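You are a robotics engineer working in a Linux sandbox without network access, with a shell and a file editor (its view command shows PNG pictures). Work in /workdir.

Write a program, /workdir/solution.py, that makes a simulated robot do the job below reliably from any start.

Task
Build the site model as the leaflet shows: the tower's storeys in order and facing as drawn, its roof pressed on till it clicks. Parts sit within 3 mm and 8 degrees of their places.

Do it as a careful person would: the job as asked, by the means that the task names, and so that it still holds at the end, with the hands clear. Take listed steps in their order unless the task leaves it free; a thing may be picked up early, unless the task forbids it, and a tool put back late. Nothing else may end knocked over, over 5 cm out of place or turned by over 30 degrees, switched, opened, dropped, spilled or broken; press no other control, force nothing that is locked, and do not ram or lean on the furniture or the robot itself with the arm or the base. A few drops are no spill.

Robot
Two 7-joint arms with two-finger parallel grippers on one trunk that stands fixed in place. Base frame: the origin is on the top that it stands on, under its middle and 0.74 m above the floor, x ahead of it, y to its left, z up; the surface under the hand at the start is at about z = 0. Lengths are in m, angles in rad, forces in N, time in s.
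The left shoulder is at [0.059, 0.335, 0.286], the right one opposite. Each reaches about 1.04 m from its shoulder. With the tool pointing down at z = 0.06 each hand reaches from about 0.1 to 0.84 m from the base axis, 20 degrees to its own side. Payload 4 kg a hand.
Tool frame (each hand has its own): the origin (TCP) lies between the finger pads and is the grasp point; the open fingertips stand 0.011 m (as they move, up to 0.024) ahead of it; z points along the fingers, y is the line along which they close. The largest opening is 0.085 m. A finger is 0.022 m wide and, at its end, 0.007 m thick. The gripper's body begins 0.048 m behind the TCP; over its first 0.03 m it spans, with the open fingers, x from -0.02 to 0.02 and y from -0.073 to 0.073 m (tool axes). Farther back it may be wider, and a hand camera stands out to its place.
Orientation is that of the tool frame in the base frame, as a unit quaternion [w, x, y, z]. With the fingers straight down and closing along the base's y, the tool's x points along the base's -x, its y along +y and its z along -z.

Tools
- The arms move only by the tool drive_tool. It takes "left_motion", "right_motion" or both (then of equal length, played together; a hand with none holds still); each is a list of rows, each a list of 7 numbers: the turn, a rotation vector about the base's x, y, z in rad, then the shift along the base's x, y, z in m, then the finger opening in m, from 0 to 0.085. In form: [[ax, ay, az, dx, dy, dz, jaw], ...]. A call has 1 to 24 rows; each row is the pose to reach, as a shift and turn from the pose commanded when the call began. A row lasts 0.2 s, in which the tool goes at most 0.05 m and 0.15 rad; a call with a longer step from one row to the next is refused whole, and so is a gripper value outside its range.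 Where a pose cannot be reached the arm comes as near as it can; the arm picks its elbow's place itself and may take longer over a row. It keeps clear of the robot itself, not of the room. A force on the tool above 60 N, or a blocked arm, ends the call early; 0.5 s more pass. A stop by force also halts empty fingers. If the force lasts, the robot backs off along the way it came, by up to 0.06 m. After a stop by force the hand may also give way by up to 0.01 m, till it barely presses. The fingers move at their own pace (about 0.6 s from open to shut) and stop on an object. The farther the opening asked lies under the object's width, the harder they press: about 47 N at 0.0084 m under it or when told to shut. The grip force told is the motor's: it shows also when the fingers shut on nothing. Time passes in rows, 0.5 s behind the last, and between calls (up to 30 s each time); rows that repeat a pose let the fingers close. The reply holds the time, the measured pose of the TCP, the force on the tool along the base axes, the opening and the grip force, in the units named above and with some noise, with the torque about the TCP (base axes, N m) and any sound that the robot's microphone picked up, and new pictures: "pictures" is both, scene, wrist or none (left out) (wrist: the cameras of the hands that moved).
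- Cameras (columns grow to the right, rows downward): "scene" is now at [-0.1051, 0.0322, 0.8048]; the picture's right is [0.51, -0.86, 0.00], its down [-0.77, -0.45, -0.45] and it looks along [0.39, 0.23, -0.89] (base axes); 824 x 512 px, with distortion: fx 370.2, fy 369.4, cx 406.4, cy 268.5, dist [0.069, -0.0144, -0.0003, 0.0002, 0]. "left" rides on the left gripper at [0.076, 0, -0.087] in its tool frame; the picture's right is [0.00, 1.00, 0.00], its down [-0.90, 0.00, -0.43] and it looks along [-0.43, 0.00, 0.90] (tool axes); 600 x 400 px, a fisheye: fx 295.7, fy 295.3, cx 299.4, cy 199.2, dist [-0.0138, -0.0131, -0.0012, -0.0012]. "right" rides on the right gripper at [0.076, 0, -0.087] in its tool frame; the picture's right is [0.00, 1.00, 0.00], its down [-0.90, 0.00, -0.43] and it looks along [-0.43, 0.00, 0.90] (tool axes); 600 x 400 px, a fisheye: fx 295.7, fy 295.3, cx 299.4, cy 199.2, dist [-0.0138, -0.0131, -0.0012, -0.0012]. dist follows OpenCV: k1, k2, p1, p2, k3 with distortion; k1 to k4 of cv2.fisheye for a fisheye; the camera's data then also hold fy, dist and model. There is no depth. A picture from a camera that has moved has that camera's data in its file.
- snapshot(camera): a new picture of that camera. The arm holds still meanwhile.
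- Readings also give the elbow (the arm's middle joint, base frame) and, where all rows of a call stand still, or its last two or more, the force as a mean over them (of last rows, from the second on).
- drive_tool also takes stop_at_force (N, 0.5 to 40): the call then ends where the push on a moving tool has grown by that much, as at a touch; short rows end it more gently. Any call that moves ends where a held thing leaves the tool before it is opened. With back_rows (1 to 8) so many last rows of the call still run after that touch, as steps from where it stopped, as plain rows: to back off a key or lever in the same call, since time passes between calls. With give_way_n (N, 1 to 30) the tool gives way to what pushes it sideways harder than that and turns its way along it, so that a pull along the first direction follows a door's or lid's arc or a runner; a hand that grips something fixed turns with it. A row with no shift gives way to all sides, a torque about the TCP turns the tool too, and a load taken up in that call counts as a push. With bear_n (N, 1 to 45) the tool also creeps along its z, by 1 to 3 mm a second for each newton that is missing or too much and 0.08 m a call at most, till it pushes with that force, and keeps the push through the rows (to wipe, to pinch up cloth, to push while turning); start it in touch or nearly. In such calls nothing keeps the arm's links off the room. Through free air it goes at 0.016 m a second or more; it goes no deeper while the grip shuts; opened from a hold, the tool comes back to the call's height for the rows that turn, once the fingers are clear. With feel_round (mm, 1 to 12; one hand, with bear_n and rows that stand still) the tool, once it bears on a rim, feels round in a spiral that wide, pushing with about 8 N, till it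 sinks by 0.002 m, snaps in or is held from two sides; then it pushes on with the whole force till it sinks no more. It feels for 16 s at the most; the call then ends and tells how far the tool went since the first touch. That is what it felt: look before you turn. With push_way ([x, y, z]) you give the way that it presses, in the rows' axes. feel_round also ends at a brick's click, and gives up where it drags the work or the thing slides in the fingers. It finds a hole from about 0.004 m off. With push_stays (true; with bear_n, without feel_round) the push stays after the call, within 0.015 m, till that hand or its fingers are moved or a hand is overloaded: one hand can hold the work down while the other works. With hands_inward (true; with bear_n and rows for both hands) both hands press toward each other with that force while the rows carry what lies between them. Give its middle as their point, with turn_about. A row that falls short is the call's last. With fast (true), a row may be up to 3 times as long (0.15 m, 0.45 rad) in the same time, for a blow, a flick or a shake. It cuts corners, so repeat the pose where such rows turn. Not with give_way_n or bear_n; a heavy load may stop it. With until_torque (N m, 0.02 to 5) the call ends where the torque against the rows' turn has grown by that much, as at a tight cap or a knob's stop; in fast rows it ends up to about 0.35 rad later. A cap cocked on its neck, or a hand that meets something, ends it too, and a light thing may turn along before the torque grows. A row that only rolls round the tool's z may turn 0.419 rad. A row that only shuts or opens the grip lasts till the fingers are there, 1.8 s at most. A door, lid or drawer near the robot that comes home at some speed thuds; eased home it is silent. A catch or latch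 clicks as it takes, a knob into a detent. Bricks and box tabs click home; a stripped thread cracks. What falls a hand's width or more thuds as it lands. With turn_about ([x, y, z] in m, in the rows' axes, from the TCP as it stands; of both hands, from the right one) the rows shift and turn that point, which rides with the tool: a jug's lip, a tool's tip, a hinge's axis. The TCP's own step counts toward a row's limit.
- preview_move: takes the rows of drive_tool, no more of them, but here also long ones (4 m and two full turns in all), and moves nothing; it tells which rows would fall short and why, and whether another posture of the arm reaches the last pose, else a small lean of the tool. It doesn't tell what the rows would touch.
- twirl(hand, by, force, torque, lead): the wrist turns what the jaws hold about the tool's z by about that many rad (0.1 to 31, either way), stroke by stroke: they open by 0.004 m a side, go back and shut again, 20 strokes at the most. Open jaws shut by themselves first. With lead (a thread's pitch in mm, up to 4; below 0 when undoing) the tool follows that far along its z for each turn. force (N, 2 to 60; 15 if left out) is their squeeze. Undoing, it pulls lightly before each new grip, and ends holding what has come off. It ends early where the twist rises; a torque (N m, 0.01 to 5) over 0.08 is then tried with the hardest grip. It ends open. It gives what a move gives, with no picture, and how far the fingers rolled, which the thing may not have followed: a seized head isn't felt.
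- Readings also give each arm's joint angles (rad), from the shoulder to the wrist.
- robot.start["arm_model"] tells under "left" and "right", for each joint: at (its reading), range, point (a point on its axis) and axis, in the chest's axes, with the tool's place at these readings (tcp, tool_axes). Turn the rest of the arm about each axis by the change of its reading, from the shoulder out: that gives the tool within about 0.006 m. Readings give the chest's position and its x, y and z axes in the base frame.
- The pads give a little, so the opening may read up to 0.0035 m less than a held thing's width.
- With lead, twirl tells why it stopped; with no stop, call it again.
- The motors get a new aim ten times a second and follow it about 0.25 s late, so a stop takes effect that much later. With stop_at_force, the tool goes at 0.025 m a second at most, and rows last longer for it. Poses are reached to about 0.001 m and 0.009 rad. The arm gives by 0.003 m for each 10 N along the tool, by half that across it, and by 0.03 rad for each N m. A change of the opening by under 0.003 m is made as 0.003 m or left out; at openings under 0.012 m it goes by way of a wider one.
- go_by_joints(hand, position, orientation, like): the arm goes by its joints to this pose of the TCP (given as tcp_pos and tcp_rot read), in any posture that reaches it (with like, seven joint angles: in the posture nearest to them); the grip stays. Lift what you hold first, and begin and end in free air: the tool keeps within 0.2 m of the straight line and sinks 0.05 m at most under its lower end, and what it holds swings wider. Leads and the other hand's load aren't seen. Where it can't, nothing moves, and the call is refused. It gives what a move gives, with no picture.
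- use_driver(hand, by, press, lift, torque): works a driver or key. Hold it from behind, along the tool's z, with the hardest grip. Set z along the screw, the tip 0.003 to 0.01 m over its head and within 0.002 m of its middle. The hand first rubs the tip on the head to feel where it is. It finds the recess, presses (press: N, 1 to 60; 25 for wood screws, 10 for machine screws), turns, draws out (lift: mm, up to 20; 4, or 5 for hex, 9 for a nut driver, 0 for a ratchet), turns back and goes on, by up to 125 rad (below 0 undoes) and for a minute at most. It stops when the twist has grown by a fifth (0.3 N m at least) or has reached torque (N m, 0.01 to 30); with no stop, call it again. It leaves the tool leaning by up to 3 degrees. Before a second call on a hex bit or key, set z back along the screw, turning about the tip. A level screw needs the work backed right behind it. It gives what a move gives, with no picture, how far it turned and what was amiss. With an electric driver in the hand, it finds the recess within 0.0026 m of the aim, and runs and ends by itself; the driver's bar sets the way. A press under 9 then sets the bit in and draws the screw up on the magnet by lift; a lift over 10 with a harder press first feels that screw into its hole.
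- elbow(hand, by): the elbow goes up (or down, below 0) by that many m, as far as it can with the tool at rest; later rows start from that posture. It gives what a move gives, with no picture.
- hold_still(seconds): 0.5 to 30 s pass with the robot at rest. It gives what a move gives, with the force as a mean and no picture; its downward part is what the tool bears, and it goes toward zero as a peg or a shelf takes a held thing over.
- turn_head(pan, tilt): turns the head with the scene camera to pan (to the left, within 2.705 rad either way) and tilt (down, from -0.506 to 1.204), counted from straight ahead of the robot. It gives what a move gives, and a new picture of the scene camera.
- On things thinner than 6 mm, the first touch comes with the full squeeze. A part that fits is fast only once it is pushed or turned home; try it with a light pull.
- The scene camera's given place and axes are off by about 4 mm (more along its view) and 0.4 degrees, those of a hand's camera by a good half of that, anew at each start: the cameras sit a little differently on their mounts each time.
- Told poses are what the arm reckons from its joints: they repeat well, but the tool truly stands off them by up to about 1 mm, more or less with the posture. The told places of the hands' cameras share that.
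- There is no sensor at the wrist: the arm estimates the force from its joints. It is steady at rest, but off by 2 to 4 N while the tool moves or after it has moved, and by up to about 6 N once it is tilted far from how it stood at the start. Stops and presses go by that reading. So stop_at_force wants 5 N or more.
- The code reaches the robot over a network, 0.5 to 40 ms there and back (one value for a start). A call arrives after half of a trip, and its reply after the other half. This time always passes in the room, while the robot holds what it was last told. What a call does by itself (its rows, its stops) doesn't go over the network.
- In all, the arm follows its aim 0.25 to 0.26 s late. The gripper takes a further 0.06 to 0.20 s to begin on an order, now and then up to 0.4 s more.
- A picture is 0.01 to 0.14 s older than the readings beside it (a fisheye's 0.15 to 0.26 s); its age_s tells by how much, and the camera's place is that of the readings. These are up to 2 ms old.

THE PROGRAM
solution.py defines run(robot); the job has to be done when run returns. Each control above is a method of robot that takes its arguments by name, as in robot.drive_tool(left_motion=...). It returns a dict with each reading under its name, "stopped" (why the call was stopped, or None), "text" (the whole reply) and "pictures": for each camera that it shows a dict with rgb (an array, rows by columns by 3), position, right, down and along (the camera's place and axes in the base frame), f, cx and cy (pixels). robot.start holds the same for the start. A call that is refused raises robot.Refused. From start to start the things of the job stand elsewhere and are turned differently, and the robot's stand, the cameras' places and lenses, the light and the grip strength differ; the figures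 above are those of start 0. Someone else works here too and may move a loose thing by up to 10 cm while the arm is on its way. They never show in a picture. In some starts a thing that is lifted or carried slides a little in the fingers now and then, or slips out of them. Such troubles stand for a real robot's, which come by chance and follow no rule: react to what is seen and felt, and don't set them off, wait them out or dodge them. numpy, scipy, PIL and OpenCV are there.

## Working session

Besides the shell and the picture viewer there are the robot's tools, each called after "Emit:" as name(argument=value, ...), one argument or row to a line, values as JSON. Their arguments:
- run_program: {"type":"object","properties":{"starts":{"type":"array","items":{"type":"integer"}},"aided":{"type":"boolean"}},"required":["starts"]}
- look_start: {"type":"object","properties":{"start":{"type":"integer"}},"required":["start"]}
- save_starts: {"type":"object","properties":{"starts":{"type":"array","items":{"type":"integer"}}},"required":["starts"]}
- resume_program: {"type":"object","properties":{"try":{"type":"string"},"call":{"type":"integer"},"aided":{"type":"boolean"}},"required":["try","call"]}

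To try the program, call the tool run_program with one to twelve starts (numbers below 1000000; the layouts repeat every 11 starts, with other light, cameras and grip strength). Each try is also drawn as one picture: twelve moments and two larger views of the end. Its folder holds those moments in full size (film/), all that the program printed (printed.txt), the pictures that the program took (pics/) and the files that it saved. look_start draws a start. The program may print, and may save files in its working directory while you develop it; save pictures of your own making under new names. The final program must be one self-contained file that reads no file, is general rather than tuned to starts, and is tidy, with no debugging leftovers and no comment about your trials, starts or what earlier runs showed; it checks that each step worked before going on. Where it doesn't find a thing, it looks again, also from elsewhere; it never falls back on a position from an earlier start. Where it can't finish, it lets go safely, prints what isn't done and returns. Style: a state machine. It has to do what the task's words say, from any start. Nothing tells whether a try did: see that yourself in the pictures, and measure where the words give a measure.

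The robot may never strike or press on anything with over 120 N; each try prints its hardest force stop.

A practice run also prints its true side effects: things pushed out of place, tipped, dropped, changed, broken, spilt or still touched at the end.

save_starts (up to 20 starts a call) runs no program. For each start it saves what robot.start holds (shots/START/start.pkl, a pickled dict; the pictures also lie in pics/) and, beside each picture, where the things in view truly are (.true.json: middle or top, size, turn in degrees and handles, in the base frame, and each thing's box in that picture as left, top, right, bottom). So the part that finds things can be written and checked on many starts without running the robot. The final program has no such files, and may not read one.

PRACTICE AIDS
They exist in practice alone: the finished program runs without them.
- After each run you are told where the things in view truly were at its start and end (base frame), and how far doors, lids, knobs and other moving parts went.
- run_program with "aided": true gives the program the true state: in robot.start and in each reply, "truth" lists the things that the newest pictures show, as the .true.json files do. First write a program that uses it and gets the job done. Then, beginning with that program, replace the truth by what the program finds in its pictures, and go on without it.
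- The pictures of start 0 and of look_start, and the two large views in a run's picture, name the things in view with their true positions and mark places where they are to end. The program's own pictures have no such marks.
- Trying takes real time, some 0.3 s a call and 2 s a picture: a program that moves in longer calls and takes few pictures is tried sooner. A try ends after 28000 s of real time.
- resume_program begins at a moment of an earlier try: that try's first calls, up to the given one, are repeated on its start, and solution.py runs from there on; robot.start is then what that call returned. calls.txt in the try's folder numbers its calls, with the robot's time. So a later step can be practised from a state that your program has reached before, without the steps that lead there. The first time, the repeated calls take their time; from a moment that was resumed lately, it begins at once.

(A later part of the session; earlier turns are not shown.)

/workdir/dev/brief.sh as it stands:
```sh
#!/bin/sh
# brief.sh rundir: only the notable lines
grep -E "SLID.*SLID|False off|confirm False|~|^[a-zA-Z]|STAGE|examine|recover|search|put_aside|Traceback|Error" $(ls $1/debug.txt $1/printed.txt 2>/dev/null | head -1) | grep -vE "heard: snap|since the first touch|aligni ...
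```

Emit:
run_program(
  starts=[411,412,413,414,415,416,417,418,419,420,421],
  aided=true,
)

```text
start 411: the program ran to its end; ended at 635 s after 376 calls; force stops 0; side effects: none; picture: runs/049_start411/film.png
truly, at the start (base frame, m): orange storey block middle [0.422, -0.05, 0.019], turned -33.0 degrees; white storey block middle [0.04, -0.117, 0.011], turned -36.0 degrees; teal storey block middle [0.251, -0.006, 0.019], turned 107.0 degrees; white storey block middle [0.44, -0.128, 0.019], turned 2.0 degrees; blue storey block middle [0.463, 0.041, 0.017], turned 126.0 degrees; market hall middle [0.46, -0.269, 0.025], turned 139.0 degrees; planetarium dome middle [0.369, -0.495, 0.029], turned -19.0 degrees; foot bridge middle [0.452, -0.406, 0.016], turned 1.0 degrees; model tree middle [0.118, -0.444, 0.024], turned -146.0 degrees; model tree middle [0.153, -0.24, 0.024], turned -130.0 degrees; model tree middle [0.251, -0.471, 0.032], turned 13.0 degrees; tower roof middle [0.412, 0.14, 0.022], turned 178.0 degrees; control board leaflet middle [0.622, 0.025, 0.133], turned -90.0 degrees; site model leaflet middle [0.622, -0.425, 0.133], turned -90.0 degrees; site plate middle [0.286, -0.2, 0.077], turned -90.0 degrees; model kit board middle [0.323, -0.2, 0.009], turned -90.0 degrees
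truly, at the end (base frame, m): orange storey block middle [0.308, -0.143, 0.04], turned -90.0 degrees; white storey block middle [0.308, -0.154, 0.062], turned -90.0 degrees; teal storey block middle [0.308, -0.132, 0.084], turned 90.0 degrees; white storey block middle [0.308, -0.154, 0.106], turned -90.0 degrees; blue storey block middle [0.308, -0.132, 0.128], turned 90.0 degrees; market hall middle [0.332, -0.266, 0.048], turned -90.0 degrees; planetarium dome middle [0.243, -0.285, 0.05], turned -31.0 degrees; foot bridge middle [0.241, -0.204, 0.048], turned -90.0 degrees; model tree middle [0.229, -0.142, 0.053], turned 11.0 degrees; model tree middle [0.23, -0.1, 0.053], turned -127.0 degrees; model tree middle [0.281, -0.24, 0.053], turned 63.0 degrees; tower roof middle [0.308, -0.143, 0.157], turned -90.0 degrees
The model is built.

start 412: the program ran to its end; ended at 624 s after 377 calls; force stops 0; side effects: none; picture: runs/049_start412/film.png
truly, at the start (base frame, m): orange storey block middle [0.457, 0.38, 0.018], turned 124.0 degrees; white storey block middle [0.125, 0.468, 0.011], turned -71.0 degrees; teal storey block middle [0.264, 0.583, 0.019], turned -154.0 degrees; white storey block middle [0.342, 0.473, 0.019], turned -136.0 degrees; blue storey block middle [0.434, 0.538, 0.019], turned 44.0 degrees; market hall middle [0.417, 0.181, 0.027], turned -100.0 degrees; planetarium dome middle [0.254, -0.046, 0.026], turned -96.0 degrees; foot bridge middle [0.431, 0.085, 0.017], turned 126.0 degrees; model tree middle [0.233, 0.035, 0.032], turned 153.0 degrees; model tree middle [0.125, 0.259, 0.024], turned 124.0 degrees; model tree middle [0.166, 0.201, 0.024], turned -96.0 degrees; tower roof middle [0.38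, 0.637, 0.024], turned 115.0 degrees; control board leaflet middle [0.622, 0.525, 0.133], turned -90.0 degrees; site model leaflet middle [0.585, 0.081, 0.133], turned -90.0 degrees; site plate middle [0.286, 0.3, 0.077], turned -90.0 degrees; model kit board middle [0.323, 0.3, 0.009], turned -90.0 degrees
truly, at the end (base frame, m): orange storey block middle [0.308, 0.357, 0.04], turned -90.0 degrees; white storey block middle [0.308, 0.346, 0.106], turned -90.0 degrees; teal storey block middle [0.308, 0.368, 0.084], turned 90.0 degrees; white storey block middle [0.308, 0.347, 0.062], turned -90.0 degrees; blue storey block middle [0.308, 0.368, 0.128], turned 90.0 degrees; market hall middle [0.332, 0.234, 0.048], turned -90.0 degrees; planetarium dome middle [0.243, 0.215, 0.05], turned -31.0 degrees; foot bridge middle [0.241, 0.297, 0.048], turned 90.0 degrees; model tree middle [0.28, 0.261, 0.053], turned 150.0 degrees; model tree middle [0.23, 0.358, 0.053], turned 79.0 degrees; model tree middle [0.23, 0.401, 0.053], turned -165.0 degrees; tower roof middle [0.308, 0.357, 0.157], turned -90.0 degrees
The model is built.

start 413: the program ran to its end; ended at 659 s after 413 calls; force stops 0; side effects: none; picture: runs/049_start413/film.png
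truly, at the start (base frame, m): orange storey block middle [0.411, 0.321, 0.019], turned 178.0 degrees; white storey block middle [0.095, 0.485, 0.011], turned 22.0 degrees; teal storey block middle [0.11, 0.414, 0.011], turned 4.0 degrees; white storey block middle [0.41, 0.469, 0.019], turned -163.0 degrees; blue storey block middle [0.317, 0.642, 0.017], turned 68.0 degrees; market hall middle [0.434, 0.25, 0.027], turned 172.0 degrees; planetarium dome middle [0.457, -0.009, 0.027], turned -17.0 degrees; foot bridge middle [0.43, 0.153, 0.017], turned 56.0 degrees; model tree middle [0.163, 0.359, 0.024], turned 122.0 degrees; model tree middle [0.142, 0.254, 0.024], turned -74.0 degrees; model tree middle [0.188, 0.065, 0.024], turned 13.0 degrees; tower roof middle [0.42, 0.562, 0.025], turned -152.0 degrees; site model leaflet middle [0.622, 0.075, 0.133], turned -90.0 degrees; control board leaflet middle [0.622, 0.525, 0.133], turned -90.0 degrees; model kit board middle [0.323, 0.3, 0.009], turned -90.0 degrees; site plate middle [0.286, 0.3, 0.077], turned -90.0 degrees
truly, at the end (base frame, m): orange storey block middle [0.308, 0.357, 0.04], turned -90.0 degrees; white storey block middle [0.308, 0.347, 0.062], turned -90.0 degrees; teal storey block middle [0.308, 0.369, 0.084], turned 90.0 degrees; white storey block middle [0.308, 0.347, 0.106], turned -90.0 degrees; blue storey block middle [0.309, 0.369, 0.128], turned 90.0 degrees; market hall middle [0.332, 0.234, 0.048], turned 90.0 degrees; planetarium dome middle [0.243, 0.216, 0.05], turned 90.0 degrees; foot bridge middle [0.241, 0.296, 0.048], turned 90.0 degrees; model tree middle [0.23, 0.359, 0.053], turned 78.0 degrees; model tree middle [0.281, 0.26, 0.053], turned -168.0 degrees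; model tree middle [0.23, 0.4, 0.053], turned -102.0 degrees; tower roof middle [0.308, 0.357, 0.157], turned 90.0 degrees
The model is built.

start 414: the program ran to its end; ended at 697 s after 384 calls; force stops 0; side effects: none; picture: runs/049_start414/film.png
truly, at the start (base frame, m): orange storey block middle [0.441, 0.32, 0.019], turned 178.0 degrees; white storey block middle [0.19, 0.561, 0.018], turned -122.0 degrees; teal storey block middle [0.216, 0.454, 0.019], turned 2.0 degrees; white storey block middle [0.299, 0.481, 0.019], turned -90.0 degrees; blue storey block middle [0.436, 0.569, 0.019], turned 111.0 degrees; market hall middle [0.455, 0.15, 0.025], turned -116.0 degrees; planetarium dome middle [0.426, 0.054, 0.029], turned -146.0 degrees; foot bridge middle [0.423, 0.239, 0.017], turned -111.0 degrees; model tree middle [0.124, 0.269, 0.024], turned -84.0 degrees; model tree middle [0.122, 0.155, 0.024], turned -6.0 degrees; model tree middle [0.038, 0.204, 0.024], turned -57.0 degrees; tower roof middle [0.363, 0.625, 0.025], turned 25.0 degrees; control board leaflet middle [0.622, 0.525, 0.133], turned -90.0 degrees; site model leaflet middle [0.617, 0.083, 0.133], turned -89.0 degrees; site plate middle [0.286, 0.3, 0.077], turned -90.0 degrees; model kit board middle [0.323, 0.3, 0.009], turned -90.0 degrees
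truly, at the end (base frame, m): orange storey block middle [0.308, 0.357, 0.04], turned -90.0 degrees; white storey block middle [0.308, 0.346, 0.106], turned -90.0 degrees; teal storey block middle [0.308, 0.368, 0.084], turned 90.0 degrees; white storey block middle [0.308, 0.346, 0.062], turned -90.0 degrees; blue storey block middle [0.308, 0.368, 0.128], turned 90.0 degrees; market hall middle [0.332, 0.234, 0.048], turned -90.0 degrees; planetarium dome middle [0.243, 0.216, 0.05], turned 90.0 degrees; foot bridge middle [0.241, 0.296, 0.048], turned -90.0 degrees; model tree middle [0.23, 0.358, 0.053], turned -128.0 degrees; model tree middle [0.229, 0.4, 0.053], turned 113.0 degrees; model tree middle [0.281, 0.261, 0.053], turned -23.0 degrees; tower roof middle [0.345, 0.411, 0.046], turned -62.0 degrees
Not done: roof

start 415: the program ran to its end; ended at 632 s after 260 calls; force stops 0; side effects: none; picture: runs/049_start415/film.png
truly, at the start (base frame, m): orange storey block middle [0.43, -0.103, 0.019], turned -92.0 degrees; white storey block middle [0.044, -0.187, 0.011], turned 14.0 degrees; teal storey block middle [0.238, -0.057, 0.019], turned -88.0 degrees; white storey block middle [0.466, -0.175, 0.016], turned -13.0 degrees; blue storey block middle [0.323, -0.049, 0.019], turned 71.0 degrees; market hall middle [0.478, -0.372, 0.019], turned 88.0 degrees; planetarium dome middle [0.354, -0.622, 0.029], turned -109.0 degrees; foot bridge middle [0.414, -0.46, 0.017], turned -156.0 degrees; model tree middle [0.14, -0.312, 0.024], turned -12.0 degrees; model tree middle [0.201, -0.493, 0.032], turned 177.0 degrees; model tree middle [0.277, -0.575, 0.032], turned 73.0 degrees; tower roof middle [0.406, 0.01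, 0.025], turned 107.0 degrees; site model leaflet middle [0.618, -0.557, 0.133], turned -89.0 degrees; control board leaflet middle [0.622, -0.075, 0.133], turned -90.0 degrees; site plate middle [0.286, -0.3, 0.077], turned -90.0 degrees; model kit board middle [0.323, -0.3, 0.009], turned -90.0 degrees
truly, at the end (base frame, m): orange storey block middle [0.43, -0.103, 0.019], turned -92.0 degrees; white storey block middle [0.044, -0.187, 0.011], turned 14.0 degrees; teal storey block middle [0.238, -0.057, 0.019], turned -88.0 degrees; white storey block middle [0.466, -0.175, 0.016], turned -13.0 degrees; blue storey block middle [0.323, -0.049, 0.019], turned 71.0 degrees; market hall middle [0.332, -0.366, 0.048], turned 90.0 degrees; planetarium dome middle [0.242, -0.385, 0.05], turned 30.0 degrees; foot bridge middle [0.241, -0.304, 0.048], turned 90.0 degrees; model tree middle [0.274, -0.306, 0.041], turned -124.0 degrees; model tree middle [0.275, -0.589, 0.02], turned -135.0 degrees; model tree middle [0.245, -0.592, 0.021], turned 123.0 degrees; tower roof middle [0.406, 0.01, 0.025], turned 107.0 degrees
Not done: tree, tree, orange storey, white storey, teal storey, white storey, blue storey, roof

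start 416: the program ran to its end; ended at 535 s after 318 calls; force stops 0; side effects: none; picture: runs/049_start416/film.png
truly, at the start (base frame, m): orange storey block middle [0.388, -0.082, 0.019], turned -73.0 degrees; white storey block middle [0.118, -0.213, 0.011], turned -83.0 degrees; teal storey block middle [0.227, -0.119, 0.019], turned -90.0 degrees; white storey block middle [0.466, -0.207, 0.016], turned -69.0 degrees; blue storey block middle [0.302, -0.039, 0.019], turned 173.0 degrees; market hall middle [0.359, -0.512, 0.027], turned 155.0 degrees; planetarium dome middle [0.285, -0.601, 0.029], turned -47.0 degrees; foot bridge middle [0.447, -0.405, 0.017], turned 98.0 degrees; model tree middle [0.117, -0.394, 0.024], turned -21.0 degrees; model tree middle [0.15, -0.323, 0.024], turned 111.0 degrees; model tree middle [0.269, -0.52, 0.032], turned 107.0 degrees; tower roof middle [0.401, 0.006, 0.025], turned 100.0 degrees; control board leaflet middle [0.622, -0.075, 0.133], turned -90.0 degrees; site model leaflet middle [0.615, -0.547, 0.133], turned -89.0 degrees; site plate middle [0.286, -0.3, 0.077], turned -90.0 degrees; model kit board middle [0.323, -0.3, 0.009], turned -90.0 degrees
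truly, at the end (base frame, m): orange storey block middle [0.308, -0.244, 0.04], turned -90.0 degrees; white storey block middle [0.308, -0.254, 0.106], turned -90.0 degrees; teal storey block middle [0.308, -0.233, 0.084], turned 90.0 degrees; white storey block middle [0.308, -0.255, 0.062], turned -90.0 degrees; blue storey block middle [0.308, -0.233, 0.128], turned 90.0 degrees; market hall middle [0.332, -0.367, 0.048], turned -90.0 degrees; planetarium dome middle [0.243, -0.385, 0.05], turned -90.0 degrees; foot bridge middle [0.241, -0.305, 0.048], turned 90.0 degrees; model tree middle [0.23, -0.243, 0.053], turned 113.0 degrees; model tree middle [0.281, -0.34, 0.053], turned -123.0 degrees; model tree middle [0.23, -0.2, 0.053], turned 134.0 degrees; tower roof middle [0.308, -0.243, 0.157], turned 90.0 degrees
The model is built.

start 417: the program ran to its end; ended at 699 s after 409 calls; force stops 0; side effects: none; picture: runs/049_start417/film.png
truly, at the start (base frame, m): orange storey block middle [0.371, -0.177, 0.019], turned -149.0 degrees; white storey block middle [0.089, -0.189, 0.011], turned 123.0 degrees; teal storey block middle [0.036, -0.115, 0.011], turned -179.0 degrees; white storey block middle [0.384, -0.28, 0.019], turned -65.0 degrees; blue storey block middle [0.222, -0.036, 0.019], turned 27.0 degrees; market hall middle [0.262, -0.548, 0.027], turned 124.0 degrees; planetarium dome middle [0.235, -0.693, 0.026], turned 17.0 degrees; foot bridge middle [0.406, -0.544, 0.015], turned -9.0 degrees; model tree middle [0.107, -0.262, 0.024], turned 100.0 degrees; model tree middle [0.196, -0.552, 0.032], turned -135.0 degrees; model tree middle [0.212, -0.624, 0.032], turned 170.0 degrees; tower roof middle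 [0.317, -0.028, 0.025], turned -123.0 degrees; site model leaflet middle [0.556, -0.581, 0.133], turned -90.0 degrees; control board leaflet middle [0.572, -0.125, 0.133], turned -90.0 degrees; model kit board middle [0.273, -0.35, 0.009], turned -90.0 degrees; site plate middle [0.236, -0.35, 0.077], turned -90.0 degrees
truly, at the end (base frame, m): orange storey block middle [0.258, -0.293, 0.04], turned -90.0 degrees; white storey block middle [0.258, -0.304, 0.106], turned -91.0 degrees; teal storey block middle [0.258, -0.282, 0.084], turned 89.0 degrees; white storey block middle [0.258, -0.304, 0.062], turned -90.0 degrees; blue storey block middle [0.258, -0.282, 0.128], turned 90.0 degrees; market hall middle [0.282, -0.416, 0.048], turned 90.0 degrees; planetarium dome middle [0.193, -0.436, 0.05], turned -60.0 degrees; foot bridge middle [0.191, -0.354, 0.048], turned -90.0 degrees; model tree middle [0.232, -0.39, 0.053], turned 89.0 degrees; model tree middle [0.18, -0.25, 0.053], turned -91.0 degrees; model tree middle [0.18, -0.292, 0.053], turned -139.0 degrees; tower roof middle [0.258, -0.293, 0.157], turned 90.0 degrees; drop off tray middle [0.458, 0.27, 0.03], turned -90.0 degrees
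The model is built.

start 418: the program ran to its end; ended at 644 s after 384 calls; force stops 0; side effects: none; picture: runs/049_start418/film.png
truly, at the start (base frame, m): orange storey block middle [0.454, 0.495, 0.018], turned -25.0 degrees; white storey block middle [0.038, 0.484, 0.011], turned 36.0 degrees; teal storey block middle [0.14, 0.466, 0.011], turned -33.0 degrees; white storey block middle [0.292, 0.484, 0.019], turned 8.0 degrees; blue storey block middle [0.358, 0.645, 0.017], turned -61.0 degrees; market hall middle [0.419, 0.177, 0.027], turned 14.0 degrees; planetarium dome middle [0.181, -0.014, 0.026], turned -174.0 degrees; foot bridge middle [0.414, 0.329, 0.017], turned -85.0 degrees; model tree middle [0.218, 0.095, 0.032], turned -82.0 degrees; model tree middle [0.111, 0.169, 0.024], turned 159.0 degrees; model tree middle [0.158, 0.088, 0.024], turned 121.0 degrees; tower roof middle [0.229, 0.621, 0.025], turned 172.0 degrees; control board leaflet middle [0.622, 0.525, 0.133], turned -90.0 degrees; site model leaflet middle [0.602, 0.044, 0.133], turned -88.0 degrees; site plate middle [0.286, 0.3, 0.077], turned -90.0 degrees; model kit board middle [0.323, 0.3, 0.009], turned -90.0 degrees
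truly, at the end (base frame, m): orange storey block middle [0.308, 0.357, 0.04], turned -90.0 degrees; white storey block middle [0.308, 0.346, 0.106], turned -90.0 degrees; teal storey block middle [0.308, 0.368, 0.084], turned 90.0 degrees; white storey block middle [0.308, 0.346, 0.062], turned -90.0 degrees; blue storey block middle [0.308, 0.368, 0.128], turned 90.0 degrees; market hall middle [0.332, 0.234, 0.048], turned -90.0 degrees; planetarium dome middle [0.243, 0.215, 0.05], turned 150.0 degrees; foot bridge middle [0.241, 0.296, 0.048], turned -90.0 degrees; model tree middle [0.231, 0.358, 0.053], turned 136.0 degrees; model tree middle [0.282, 0.26, 0.053], turned -170.0 degrees; model tree middle [0.231, 0.4, 0.053], turned -44.0 degrees; tower roof middle [0.308, 0.357, 0.157], turned 90.0 degrees
The model is built.

start 419: the program ran to its end; ended at 671 s after 404 calls; force stops 0; side effects: none; picture: runs/049_start419/film.png
truly, at the start (base frame, m): orange storey block middle [0.446, 0.342, 0.019], turned 109.0 degrees; white storey block middle [0.191, 0.508, 0.018], turned -79.0 degrees; teal storey block middle [0.07, 0.437, 0.011], turned -29.0 degrees; white storey block middle [0.369, 0.511, 0.019], turned 45.0 degrees; blue storey block middle [0.273, 0.623, 0.019], turned 136.0 degrees; market hall middle [0.471, 0.235, 0.023], turned -12.0 degrees; planetarium dome middle [0.42, -0.044, 0.026], turned -154.0 degrees; foot bridge middle [0.457, 0.11, 0.015], turned -37.0 degrees; model tree middle [0.236, 0.034, 0.032], turned -139.0 degrees; model tree middle [0.115, 0.259, 0.024], turned 105.0 degrees; model tree middle [0.153, 0.178, 0.024], turned 4.0 degrees; tower roof middle [0.436, 0.639, 0.023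], turned 133.0 degrees; site model leaflet middle [0.622, 0.075, 0.133], turned -90.0 degrees; site plate middle [0.286, 0.3, 0.077], turned -90.0 degrees; model kit board middle [0.323, 0.3, 0.009], turned -90.0 degrees; drop off tray middle [0.508, 0.92, 0.03], turned -90.0 degrees
truly, at the end (base frame, m): orange storey block middle [0.308, 0.358, 0.04], turned 90.0 degrees; white storey block middle [0.308, 0.346, 0.062], turned -90.0 degrees; teal storey block middle [0.308, 0.369, 0.084], turned 90.0 degrees; white storey block middle [0.308, 0.347, 0.106], turned -90.0 degrees; blue storey block middle [0.308, 0.368, 0.128], turned 90.0 degrees; market hall middle [0.332, 0.234, 0.048], turned -90.0 degrees; planetarium dome middle [0.243, 0.215, 0.05], turned 120.0 degrees; foot bridge middle [0.241, 0.296, 0.048], turned 90.0 degrees; model tree middle [0.23, 0.401, 0.053], turned 105.0 degrees; model tree middle [0.23, 0.358, 0.053], turned 61.0 degrees; model tree middle [0.282, 0.26, 0.053], turned -17.0 degrees; tower roof middle [0.308, 0.357, 0.157], turned 90.0 degrees
The model is built.

start 420: the program ran to its end; ended at 855 s after 457 calls; force stops 0; side effects: none; picture: runs/049_start420/film.png
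truly, at the start (base frame, m): orange storey block middle [0.329, -0.168, 0.019], turned -90.0 degrees; white storey block middle [0.23, -0.145, 0.019], turned -47.0 degrees; teal storey block middle [0.01, -0.168, 0.011], turned 127.0 degrees; white storey block middle [0.406, -0.159, 0.017], turned 71.0 degrees; blue storey block middle [0.374, -0.035, 0.019], turned -90.0 degrees; market hall middle [0.376, -0.316, 0.027], turned 3.0 degrees; planetarium dome middle [0.356, -0.636, 0.029], turned -162.0 degrees; foot bridge middle [0.387, -0.392, 0.017], turned 28.0 degrees; model tree middle [0.062, -0.494, 0.024], turned 102.0 degrees; model tree middle [0.17, -0.589, 0.032], turned 141.0 degrees; model tree middle [-0.02, -0.429, 0.024], turned 134.0 degrees; tower roof middle [0.183, -0.002, 0.021], turned -94.0 degrees; control board leaflet middle [0.572, -0.125, 0.133], turned -90.0 degrees; site model leaflet middle [0.559, -0.599, 0.133], turned -86.0 degrees; model kit board middle [0.273, -0.35, 0.009], turned -90.0 degrees; site plate middle [0.236, -0.35, 0.077], turned -90.0 degrees
truly, at the end (base frame, m): orange storey block middle [0.259, -0.294, 0.04], turned -90.0 degrees; white storey block middle [0.258, -0.304, 0.106], turned -90.0 degrees; teal storey block middle [0.258, -0.283, 0.084], turned 90.0 degrees; white storey block middle [0.258, -0.304, 0.062], turned -90.0 degrees; blue storey block middle [0.258, -0.283, 0.128], turned 90.0 degrees; market hall middle [0.282, -0.417, 0.048], turned -90.0 degrees; planetarium dome middle [0.193, -0.435, 0.05], turned 120.0 degrees; foot bridge middle [0.191, -0.355, 0.048], turned -90.0 degrees; model tree middle [0.181, -0.251, 0.053], turned 66.0 degrees; model tree middle [0.231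, -0.39, 0.053], turned 150.0 degrees; model tree middle [0.18, -0.292, 0.053], turned -62.0 degrees; tower roof middle [0.258, -0.293, 0.157], turned -90.0 degrees; drop off tray middle [0.458, 0.27, 0.03], turned -90.0 degrees
The model is built.

start 421: the program ran to its end; ended at 638 s after 365 calls; force stops 0; side effects: none; picture: runs/049_start421/film.png
truly, at the start (base frame, m): orange storey block middle [0.466, -0.235, 0.016], turned 94.0 degrees; white storey block middle [0.247, -0.12, 0.019], turned 61.0 degrees; teal storey block middle [0.073, -0.155, 0.011], turned 89.0 degrees; white storey block middle [0.477, -0.317, 0.011], turned 78.0 degrees; blue storey block middle [0.202, 0.038, 0.017], turned 79.0 degrees; market hall middle [0.459, -0.421, 0.025], turned -139.0 degrees; planetarium dome middle [0.182, -0.639, 0.025], turned -158.0 degrees; foot bridge middle [0.349, -0.497, 0.017], turned -74.0 degrees; model tree middle [0.074, -0.407, 0.024], turned 118.0 degrees; model tree middle [0.118, -0.218, 0.024], turned 131.0 degrees; model tree middle [0.248, -0.474, 0.032], turned 157.0 degrees; tower roof middle [0.421, -0.018, 0.025], turned -120.0 degrees; site model leaflet middle [0.624, -0.519, 0.133], turned -90.0 degrees; control board leaflet middle [0.622, -0.075, 0.133], turned -90.0 degrees; collect tray middle [0.508, -0.92, 0.03], turned -90.0 degrees; model kit board middle [0.323, -0.3, 0.009], turned -90.0 degrees
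truly, at the end (base frame, m): orange storey block middle [0.308, -0.243, 0.04], turned 90.0 degrees; white storey block middle [0.308, -0.254, 0.062], turned -90.0 degrees; teal storey block middle [0.308, -0.232, 0.084], turned 90.0 degrees; white storey block middle [0.308, -0.254, 0.106], turned -90.0 degrees; blue storey block middle [0.308, -0.232, 0.128], turned 90.0 degrees; market hall middle [0.332, -0.366, 0.048], turned -90.0 degrees; planetarium dome middle [0.243, -0.384, 0.05], turned 60.0 degrees; foot bridge middle [0.241, -0.304, 0.048], turned 90.0 degrees; model tree middle [0.23, -0.201, 0.053], turned -119.0 degrees; model tree middle [0.281, -0.341, 0.053], turned 166.0 degrees; model tree middle [0.229, -0.242, 0.053], turned -143.0 degrees; tower roof middle [0.308, -0.243, 0.157], turned 91.0 degrees
The model is built.
```

```bash
cd /workdir; grep -c "FORCED" runs/049_start*/debug.txt; sh dev/brief.sh runs/049_start414 160 | tail -40; echo; sh dev/brief.sh runs/049_start415 160 | head -70
```

```text
runs/049_start411/debug.txt:3
runs/049_start412/debug.txt:1
runs/049_start413/debug.txt:2
runs/049_start414/debug.txt:2
runs/049_start415/debug.txt:1
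runs/049_start416/debug.txt:1
runs/049_start417/debug.txt:2
runs/049_start418/debug.txt:3
runs/049_start419/debug.txt:3
runs/049_start420/debug.txt:1
runs/049_start421/debug.txt:3
[318.4] choose (cpu 1.3) >>> teal right cost 7.5 w58 tilt -22 STAGE [0.34 0.07 0.01] at [216. 454.  20.] up 1.00
FORCED SLIP of blue at [435. 570. 136.]
carry_over: forced
[427.6] recover (cpu 2.1) lacking []
[433.2] examine (cpu 1.2) blue [404. 557.  29.] up 0.00 m0.93
[449.1] choose (cpu 4.6) >>> blue left cost 9.9 w58 tilt 82 STAGE [0.33 0.07 0.02] at [404. 557.  29.] up 0.00
FORCED SLIP of red at [332. 389. 182.]
carry_over: forced
[527.3] recover (cpu 0.5) lacking []
[532.4] examine (cpu 0.4) red [347. 408.  25.] up 1.00 m0.91
nudge: there is no way to take the roof
[542.3] recover (cpu 0.3) lacking []
[552.5] examine (cpu 0.3) red [347. 408.  25.] up 1.00 m0.91
nudge: there is no way to take the roof
[558.2] recover (cpu 0.3) lacking []
[568.5] examine (cpu 0.3) red [347. 408.  25.] up 1.00 m0.91
nudge: there is no way to take the roof
[574.1] recover (cpu 0.3) lacking []
[584.0] examine (cpu 0.3) red [347. 408.  25.] up 1.00 m0.91
nudge: there is no way to take the roof
[589.7] recover (cpu 0.3) lacking []
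[599.8] examine (cpu 0.3) red [347. 408.  25.] up 1.00 m0.91
nudge: there is no way to take the roof
[605.4] recover (cpu 0.3) lacking []
[615.4] examine (cpu 0.3) red [347. 408.  25.] up 1.00 m0.91
nudge: there is no way to take the roof
[621.0] recover (cpu 0.3) lacking []
[631.1] examine (cpu 0.3) red [347. 408.  25.] up 1.00 m0.91
nudge: there is no way to take the roof
[636.7] recover (cpu 0.3) lacking []
[646.8] examine (cpu 0.3) red [347. 408.  25.] up 1.00 m0.91
nudge: there is no way to take the roof
[652.4] recover (cpu 0.3) lacking []
[662.4] examine (cpu 0.3) red [347. 408.  25.] up 1.00 m0.91
nudge: there is no way to take the roof
[668.1] recover (cpu 0.3) lacking []
[678.3] examine (cpu 0.3) red [347. 408.  25.] up 1.00 m0.91
nudge: there is no way to take the roof
[683.9] recover (cpu 0.3) lacking []
Not done: roof

      ~ stopped in row 5 (right hand): the held thing left the tool; the commanded pose is now the measured one
grip: the part slipped out of the fingers
[ 64.7] recover (cpu 0.5) lacking []
[118.6] choose (cpu 1.0) >>> pink right cost 9.0 w18 tilt 0 STAGE [0.22 0.07 0.  ] at [ 413. -460.   17.] up 1.00
FORCED SLIP of green at [ 302. -321.  224.]
carry_over: forced
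[277.6] recover (cpu 0.3) lacking []
[296.6] examine (cpu 6.5) green [ 276. -575.   33.] up 1.00 m0.86 green [ 273. -306.   42.] up 0.02 m0.67
nudge: there is no way to take the tree
[309.1] recover (cpu 0.3) lacking []
[330.9] examine (cpu 0.6) green [ 276. -575.   33.] up 1.00 m0.86 green [ 273. -306.   42.] up 0.01 m0.74
nudge: there is no way to take the tree
[345.4] recover (cpu 0.3) lacking []
[361.6] examine (cpu 0.6) green [ 276. -575.   33.] up 1.00 m0.86 green [ 273. -307.   42.] up 0.01 m0.74
nudge: there is no way to take the tree
[377.0] recover (cpu 0.3) lacking []
[392.8] examine (cpu 0.6) green [ 276. -575.   33.] up 1.00 m0.86 green [ 273. -306.   42.] up 0.01 m0.77
nudge: there is no way to take the tree
[408.6] recover (cpu 0.4) lacking []
[428.1] examine (cpu 0.7) green [ 276. -575.   33.] up 1.00 m0.86 green [ 273. -306.   42.] up 0.01 m0.78
nudge: there is no way to take the tree
[444.7] recover (cpu 0.3) lacking []
[463.2] examine (cpu 0.7) green [ 276. -575.   33.] up 1.00 m0.86 green [ 273. -307.   42.] up 0.01 m0.77
nudge: there is no way to take the tree
[480.4] recover (cpu 0.3) lacking []
[499.5] examine (cpu 0.7) green [ 276. -575.   33.] up 1.00 m0.86 green [ 273. -306.   42.] up 0.01 m0.77
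nudge: there is no way to take the tree
[516.5] recover (cpu 0.4) lacking []
[536.8] examine (cpu 0.7) green [ 276. -575.   33.] up 1.00 m0.86 green [ 273. -306.   42.] up 0.01 m0.76
nudge: there is no way to take the tree
[554.3] recover (cpu 0.4) lacking []
[573.2] examine (cpu 0.8) green [ 276. -575.   33.] up 1.00 m0.86 green [ 274. -306.   42.] up 0.00 m0.75
nudge: there is no way to take the tree
[590.6] recover (cpu 0.3) lacking []
[610.2] examine (cpu 0.7) green [ 276. -575.   33.] up 1.00 m0.86 green [ 274. -307.   42.] up 0.00 m0.74
Not done: tree, tree, orange storey, white storey, teal storey, white storey, blue storey, roof
```

```bash
cd /workdir && ls runs | tail -15 && sh dev/brief.sh runs/049_start415 200 | tail -70
```

```text
045_start410
046_start403
047_start403
048_start406
049_start411
049_start412
049_start413
049_start414
049_start415
049_start416
049_start417
049_start418
049_start419
049_start420
049_start421
      ~ stopped in row 5 (right hand): the held thing left the tool; the commanded pose is now the measured one
grip: the part slipped out of the fingers
[ 64.7] recover (cpu 0.5) lacking []
[118.6] choose (cpu 1.0) >>> pink right cost 9.0 w18 tilt 0 STAGE [0.22 0.07 0.  ] at [ 413. -460.   17.] up 1.00
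FORCED SLIP of green at [ 302. -321.  224.]
carry_over: forced
[277.6] recover (cpu 0.3) lacking []
[296.6] examine (cpu 6.5) green [ 276. -575.   33.] up 1.00 m0.86 green [ 273. -306.   42.] up 0.02 m0.67
nudge: there is no way to take the tree
[309.1] recover (cpu 0.3) lacking []
[330.9] examine (cpu 0.6) green [ 276. -575.   33.] up 1.00 m0.86 green [ 273. -306.   42.] up 0.01 m0.74
nudge: there is no way to take the tree
[345.4] recover (cpu 0.3) lacking []
[361.6] examine (cpu 0.6) green [ 276. -575.   33.] up 1.00 m0.86 green [ 273. -307.   42.] up 0.01 m0.74
nudge: there is no way to take the tree
[377.0] recover (cpu 0.3) lacking []
[392.8] examine (cpu 0.6) green [ 276. -575.   33.] up 1.00 m0.86 green [ 273. -306.   42.] up 0.01 m0.77
nudge: there is no way to take the tree
[408.6] recover (cpu 0.4) lacking []
[428.1] examine (cpu 0.7) green [ 276. -575.   33.] up 1.00 m0.86 green [ 273. -306.   42.] up 0.01 m0.78
nudge: there is no way to take the tree
[444.7] recover (cpu 0.3) lacking []
[463.2] examine (cpu 0.7) green [ 276. -575.   33.] up 1.00 m0.86 green [ 273. -307.   42.] up 0.01 m0.77
nudge: there is no way to take the tree
[480.4] recover (cpu 0.3) lacking []
[499.5] examine (cpu 0.7) green [ 276. -575.   33.] up 1.00 m0.86 green [ 273. -306.   42.] up 0.01 m0.77
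nudge: there is no way to take the tree
[516.5] recover (cpu 0.4) lacking []
[536.8] examine (cpu 0.7) green [ 276. -575.   33.] up 1.00 m0.86 green [ 273. -306.   42.] up 0.01 m0.76
nudge: there is no way to take the tree
[554.3] recover (cpu 0.4) lacking []
[573.2] examine (cpu 0.8) green [ 276. -575.   33.] up 1.00 m0.86 green [ 274. -306.   42.] up 0.00 m0.75
nudge: there is no way to take the tree
[590.6] recover (cpu 0.3) lacking []
[610.2] examine (cpu 0.7) green [ 276. -575.   33.] up 1.00 m0.86 green [ 274. -307.   42.] up 0.00 m0.74
Not done: tree, tree, orange storey, white storey, teal storey, white storey, blue storey, roof
```

```bash
cd /workdir && cat src/i_find.py
```

```text
# ------------------------------------------------------------------ finding things

def spots(views, colour, xs, ys, z, size):
    """Places on a level at which the views show a patch of a colour, the clearest first."""
    cell = 0.004
    grid = np.stack(np.meshgrid(np.arange(*xs, cell), np.arange(*ys, cell), [z], indexing='ij'), -1)[:, :, 0]
    shares = [view.read(view.paint(colour) * view.free(), view.project(grid)) for view in views]
    shares = np.sort([cv2.GaussianBlur(share, (0, 0), 0.3 * size / cell) for share in shares], axis=0)[::-1][:3]
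    share = shares.mean(0).astype(np.float32)
    reach = int(size / cell) | 1
    peaks = (share == cv2.dilate(share, np.ones((reach, reach)))) & (shares[0] > 0.2)
    return grid[peaks][np.argsort(-share[peaks])]


def best_fits(views, shape, poses, covs, others, count):
    """Fit the shape from the few poses whose colours agree best with the views and that are not alike."""
    agreed = np.concatenate([fill(views, shape, batch)[0] for batch in batches(poses, 200)])
    fits, open_ = [], agreed > 0.6 * agreed.max()
    while open_.any() and len(fits) < count:
        k = np.argmax(np.where(open_, agreed, -np.inf))
        fits.append(rated_fit(views, shape, Estimate(poses[k], covs[k]), others))
        open_ &= ((np.linalg.norm(poses[:, :3, :3] - poses[k, :3, :3], axis=(1, 2)) > 0.25)
                  | (np.abs(poses[:, 2, 3] - poses[k, 2, 3]) > 4 * MM))
    return fits


def rated_fit(views, shape, prior, others):
    """A fit, with how well its colours agree with the views."""
    estimate = fit(views, shape, prior, others)
    agreed, possible = fill(views, shape, estimate.pose[None], others)
    estimate.agreed, estimate.colour = agreed[0], agreed[0] / max(possible[0], 1e-9)
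    return estimate


def best_of(fits):
    """The fit that explains the most colour and has its edges in the right places; in doubt, an upright one."""
    fits = [estimate for estimate in fits if estimate.support > 8]
    most = max([estimate.agreed for estimate in fits] + [1e-9])
    return max(fits, key=lambda each: each.match + 0.6 * each.agreed / most + 0.15 * each.upright, default=None)


def find_plate(views, shape, others=()):
    """The plate, wherever the views show it, or None."""
    fits = []
    for spot in spots(views, 'river', (-0.1, 0.8), (-0.8, 0.8), PLATE_TOP, 0.1)[:5]:
        bearings = turn(np.arange(0, 360, 10)[:, None] * DEG * Z)
        offsets = box(np.arange(-60, 61, 10), (-6, 4, 14), (0,)) * MM
        poses = frame(spot + offsets @ np.swapaxes(bearings, 1, 2), bearings[:, None]).reshape(-1, 4, 4)
        covs = np.broadcast_to(spread((8, 8, 4), (0.7, 0.7, 4)), (len(poses), 6, 6))
        fits += best_fits(views, shape, poses, covs, others, count=1)
    best = best_of(fits)
    return best if best and best.match > 0.3 and best.colour > 0.3 and best.support > 30 else None


class Bench:
    """The table with the board and the plate on it, and what stands around them.

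    The leaflets lean behind the board; feet tells for each strip of them how far off they stand.
    """

    LEAN = 28 * DEG
    STRIPS = np.arange(-0.5, 0.51, 0.1)

    def __init__(self, plate):
        self.plate = plate
        self.board = plate.pose @ frame(np.array([37, 0, -PLATE_SIZE[2]]) * MM)
        self.feet = np.full(len(self.STRIPS), BOARD_SIZE[0] / 2 * MM + 0.025)

    @property
    def table(self):
        return self.board[2, 3] - BOARD_SIZE[2] * MM

    def _leaflet_frames(self, feet, strip):
        places = np.stack(np.broadcast_arrays(feet, strip, -BOARD_SIZE[2] * MM), 1)
        return self.board @ frame(places, turn(Y * self.LEAN))

    def off_plate(self, point):
        """How far a point lies beyond the plate's edge, as seen from above."""
        return (np.abs(carry(inverse(self.plate.pose), point)[:2]) - np.array(PLATE_SIZE[:2]) / 2 * MM).max()

    def off_board(self, points):
        """How far points lie beyond the board's edges, along its x and y."""
        return np.abs(carry(inverse(self.board), points)[..., :2]) - np.array(BOARD_SIZE[:2]) / 2 * MM

    def measure(self, views, others):
        """Find the board and the leaflets in the views."""
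        self.board = fit(views, board_shape(), Estimate(self.board, spread((8, 8, 0.3), (0.05, 0.05, 2))), others).pose
        self._measure_leaflets(views)

    def _measure_leaflets(self, views):
        """Find, strip by strip, at which distance the print on the leaning leaflets agrees between the views."""
        feet = BOARD_SIZE[0] / 2 * MM + np.arange(0.01, 0.16, 0.002)
        sheet = box((0,), np.linspace(-0.05, 0.05, 26), np.linspace(0.01, 0.17, 36))
        prints = [cv2.GaussianBlur(view.rgb.min(2), (0, 0), 1.5) - cv2.GaussianBlur(view.rgb.min(2), (0, 0), 8)
                  for view in views]
        found = np.full(len(self.STRIPS), np.inf)
        for k, strip in enumerate(self.STRIPS):
            points = carry(self._leaflet_frames(feet, strip), sheet)
            pixels = [view.project(points) for view in views]
            seen = [view.read(view.free(), at) for view, at in zip(views, pixels)]
            ink = [view.read(image, at) for view, image, at in zip(views, prints, pixels)]
            agreement, weight = np.zeros(len(feet)), 0.0
            for a, b in combinations(range(len(views)), 2):
                both = seen[a] * seen[b]
                if both.mean() > 0.3:
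                    agreement += both.mean() * (both * ink[a] * ink[b]).sum(1) / np.sqrt(
                        (both * ink[a] ** 2).sum(1) * (both * ink[b] ** 2).sum(1) + 1e-6)
                    weight += both.mean()
            if weight and agreement.max() / weight > 0.4:
                found[k] = feet[np.argmax(agreement)]
        if np.isfinite(found).any():
            self.feet = np.where(np.isfinite(found), found, found.min())

    def open_ground(self, point):
        """Whether a part could lie there: not in a leaflet's picture, nor beyond the trays."""
        x, y, _ = carry(inverse(self.board), point)
        return abs(y) < 0.56 and x < self.feet[np.argmin(np.abs(self.STRIPS - y))]

    def supports(self, point):
        """What a part near a point may rest on: (its lean, the height of its lowest point, whether that is sure)."""
        level = np.eye(3)
        on_plate, beyond, local = self.off_plate(point), self.off_board(point), carry(inverse(self.board), point)
        options = [(level, self.plate.pose[2, 3] + 3 * MM, False)] if on_plate < 0.012 else []
        if on_plate > -0.02 and beyond.max() < 0.015:
            options.append((level, self.board[2, 3], True))
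        if on_plate > -0.02 and beyond.max() > -0.015:
            options.append((level, self.table, True))
        for k in np.flatnonzero((beyond > -0.015) & (beyond.max() < 0.045) & (on_plate > -0.02)):
            edge = np.cross(Z, self.board[:3, k] * np.sign(local[k]))
            options += [(turn(edge * lean * DEG), self.table, False) for lean in (11, 22)]
        return options

    def sunk(self, points):
        """How deep a body, given by points on its edges, lies in table or board; below 0 it floats."""
        in_board = np.minimum(self.board[2, 3] - points[:, 2], -self.off_board(points).max(1))
        return np.maximum(self.table - points[:, 2], in_board).max()

    def small_blocks(self):
        """First the table and the board, then what is fixed on the board, and the plate."""
        blocks = (Blocks.of((-900, 900), (-1200, 1200), (-100, -BOARD_SIZE[2]))
                  + Blocks.of((-125, 125), (-330, 330), (-BOARD_SIZE[2], 0)))
        for y in (-165, -220, -275):
            blocks += Blocks.of((-105, -90), (y - 8, y + 8), (0, 9.5))
        return blocks.at(self.board) + plate_blocks().at(self.plate.pose)

    def large_blocks(self):
        """The leaflets, the trays and the side walls."""
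        blocks = Blocks.of((-7, 60), (-55, 55), (-30, 312)).at(self._leaflet_frames(self.feet, self.STRIPS))
        for side in (-1, 1):
            blocks += Blocks.of((-10, 400), (side * 490, side * 760), (-20, 62), 0, self.board)
            blocks += Blocks.of((-600, 600), (side * 765, side * 900), (-20, 1500), 0, self.board)
        return blocks


def find_part(views, kind, spot, bench, others, guesses=(), aside=0.0):
    """The part of a kind that the views show near a spot, or None.

    Guesses are estimates to try as well; aside is how far the spot lies from the part's middle, along the part's x.
    """
    fits = [rated_fit(views, kind.shape, guess, others) for guess in guesses]
    offsets = box(np.arange(-15, 16, 5), np.arange(-15, 16, 5), (0,)) * MM
    for rests in (kind.rests[:1], kind.rests[1:]):
        poses, covs = [], []
        for rest, (lean, floor, sure) in product(rests, bench.supports(spot)):
            upright = rest[2, 2] > 0.99
            if upright and not kind.steady and lean[2, 2] < 1:
                continue
            bearings = np.arange(0, 360 / len(kind.twins) if upright else 360, 10 if upright else 15)
            axes = lean @ turn(bearings[:, None] * DEG * Z) @ rest
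            middles = spot + offsets - aside * axes[:, None, :, 0]
            poses.append(kind.lying(axes[:, None], middles[..., 0], middles[..., 1], floor).reshape(-1, 4, 4))
            cov = spread((4, 4, 1), (1, 1, 7)) if sure and upright else spread((4, 4, 3), (7, 7, 8))
            covs.append(np.broadcast_to(cov, (len(poses[-1]), 6, 6)))
        fits += best_fits(views, kind.shape, np.concatenate(poses), np.concatenate(covs), others, count=5)
        best = best_of(fits)
        if best and best.match > 0.66 and best.colour > 0.55:
            break
    else:
        starts = [best_of([each for each in fits if each.upright == upright]) for upright in (True, False)]
        leaning = best_of([propped(views, kind, start, bench, others) for start in starts if start])
        best = leaning if best and leaning.match > best.match + 0.1 else best
    best = best and settled(views, kind.shape, best, bench, others)
    if best is None or best.match < 0.42 or best.support < 8:
        return None
    return best if best.colour > (0.05 if best.match > 0.6 and best.support > 20 else 0.3) else None


def propped(views, kind, best, bench, others):
    """A part that fits poorly at rest may lean on something: the best fit after trying it tilted all ways."""
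    random, count = np.random.default_rng(0), 1200
    for least in (0.25, 0.4, 0.5):
        if not least < best.match < 0.8 or best.colour < 0.4:
            break
        middle = carry(best.pose, kind.shape.middle)
        floors = random.choice([floor for _, floor, _ in bench.supports(middle)], count)
        axes = turn(random.normal(0, (18, 18, 10), (count, 3)) * DEG) @ best.pose[:3, :3]
        poses = kind.lying(axes, *random.normal(middle[:2], 5 * MM, (count, 2)).T, floors)
        covs = np.broadcast_to(spread((4, 4, 3), 7), (count, 6, 6))
        best = best_of([best] + best_fits(views, kind.shape, poses, covs, others, count=6))
    return best


def settled(views, shape, estimate, bench, others):
    """One picture tells distance poorly: let the part rest on its support, if that fits about as well."""
    middle, sunk = carry(estimate.pose, shape.middle), bench.sunk(carry(estimate.pose, shape.edge_at))
    if abs(sunk) < MM or bench.off_plate(middle) < 0:
        return estimate
    sight = unit(middle - views[0].eye)
    resting = Estimate(shifted(estimate.pose, sight * sunk / min(sight[2], -0.5)), spread((2, 2, 0.3), (1, 1, 3)))
    again = rated_fit(views, shape, resting, others)
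    return again if again.match > estimate.match - 0.15 or sunk > 4 * MM else estimate
```

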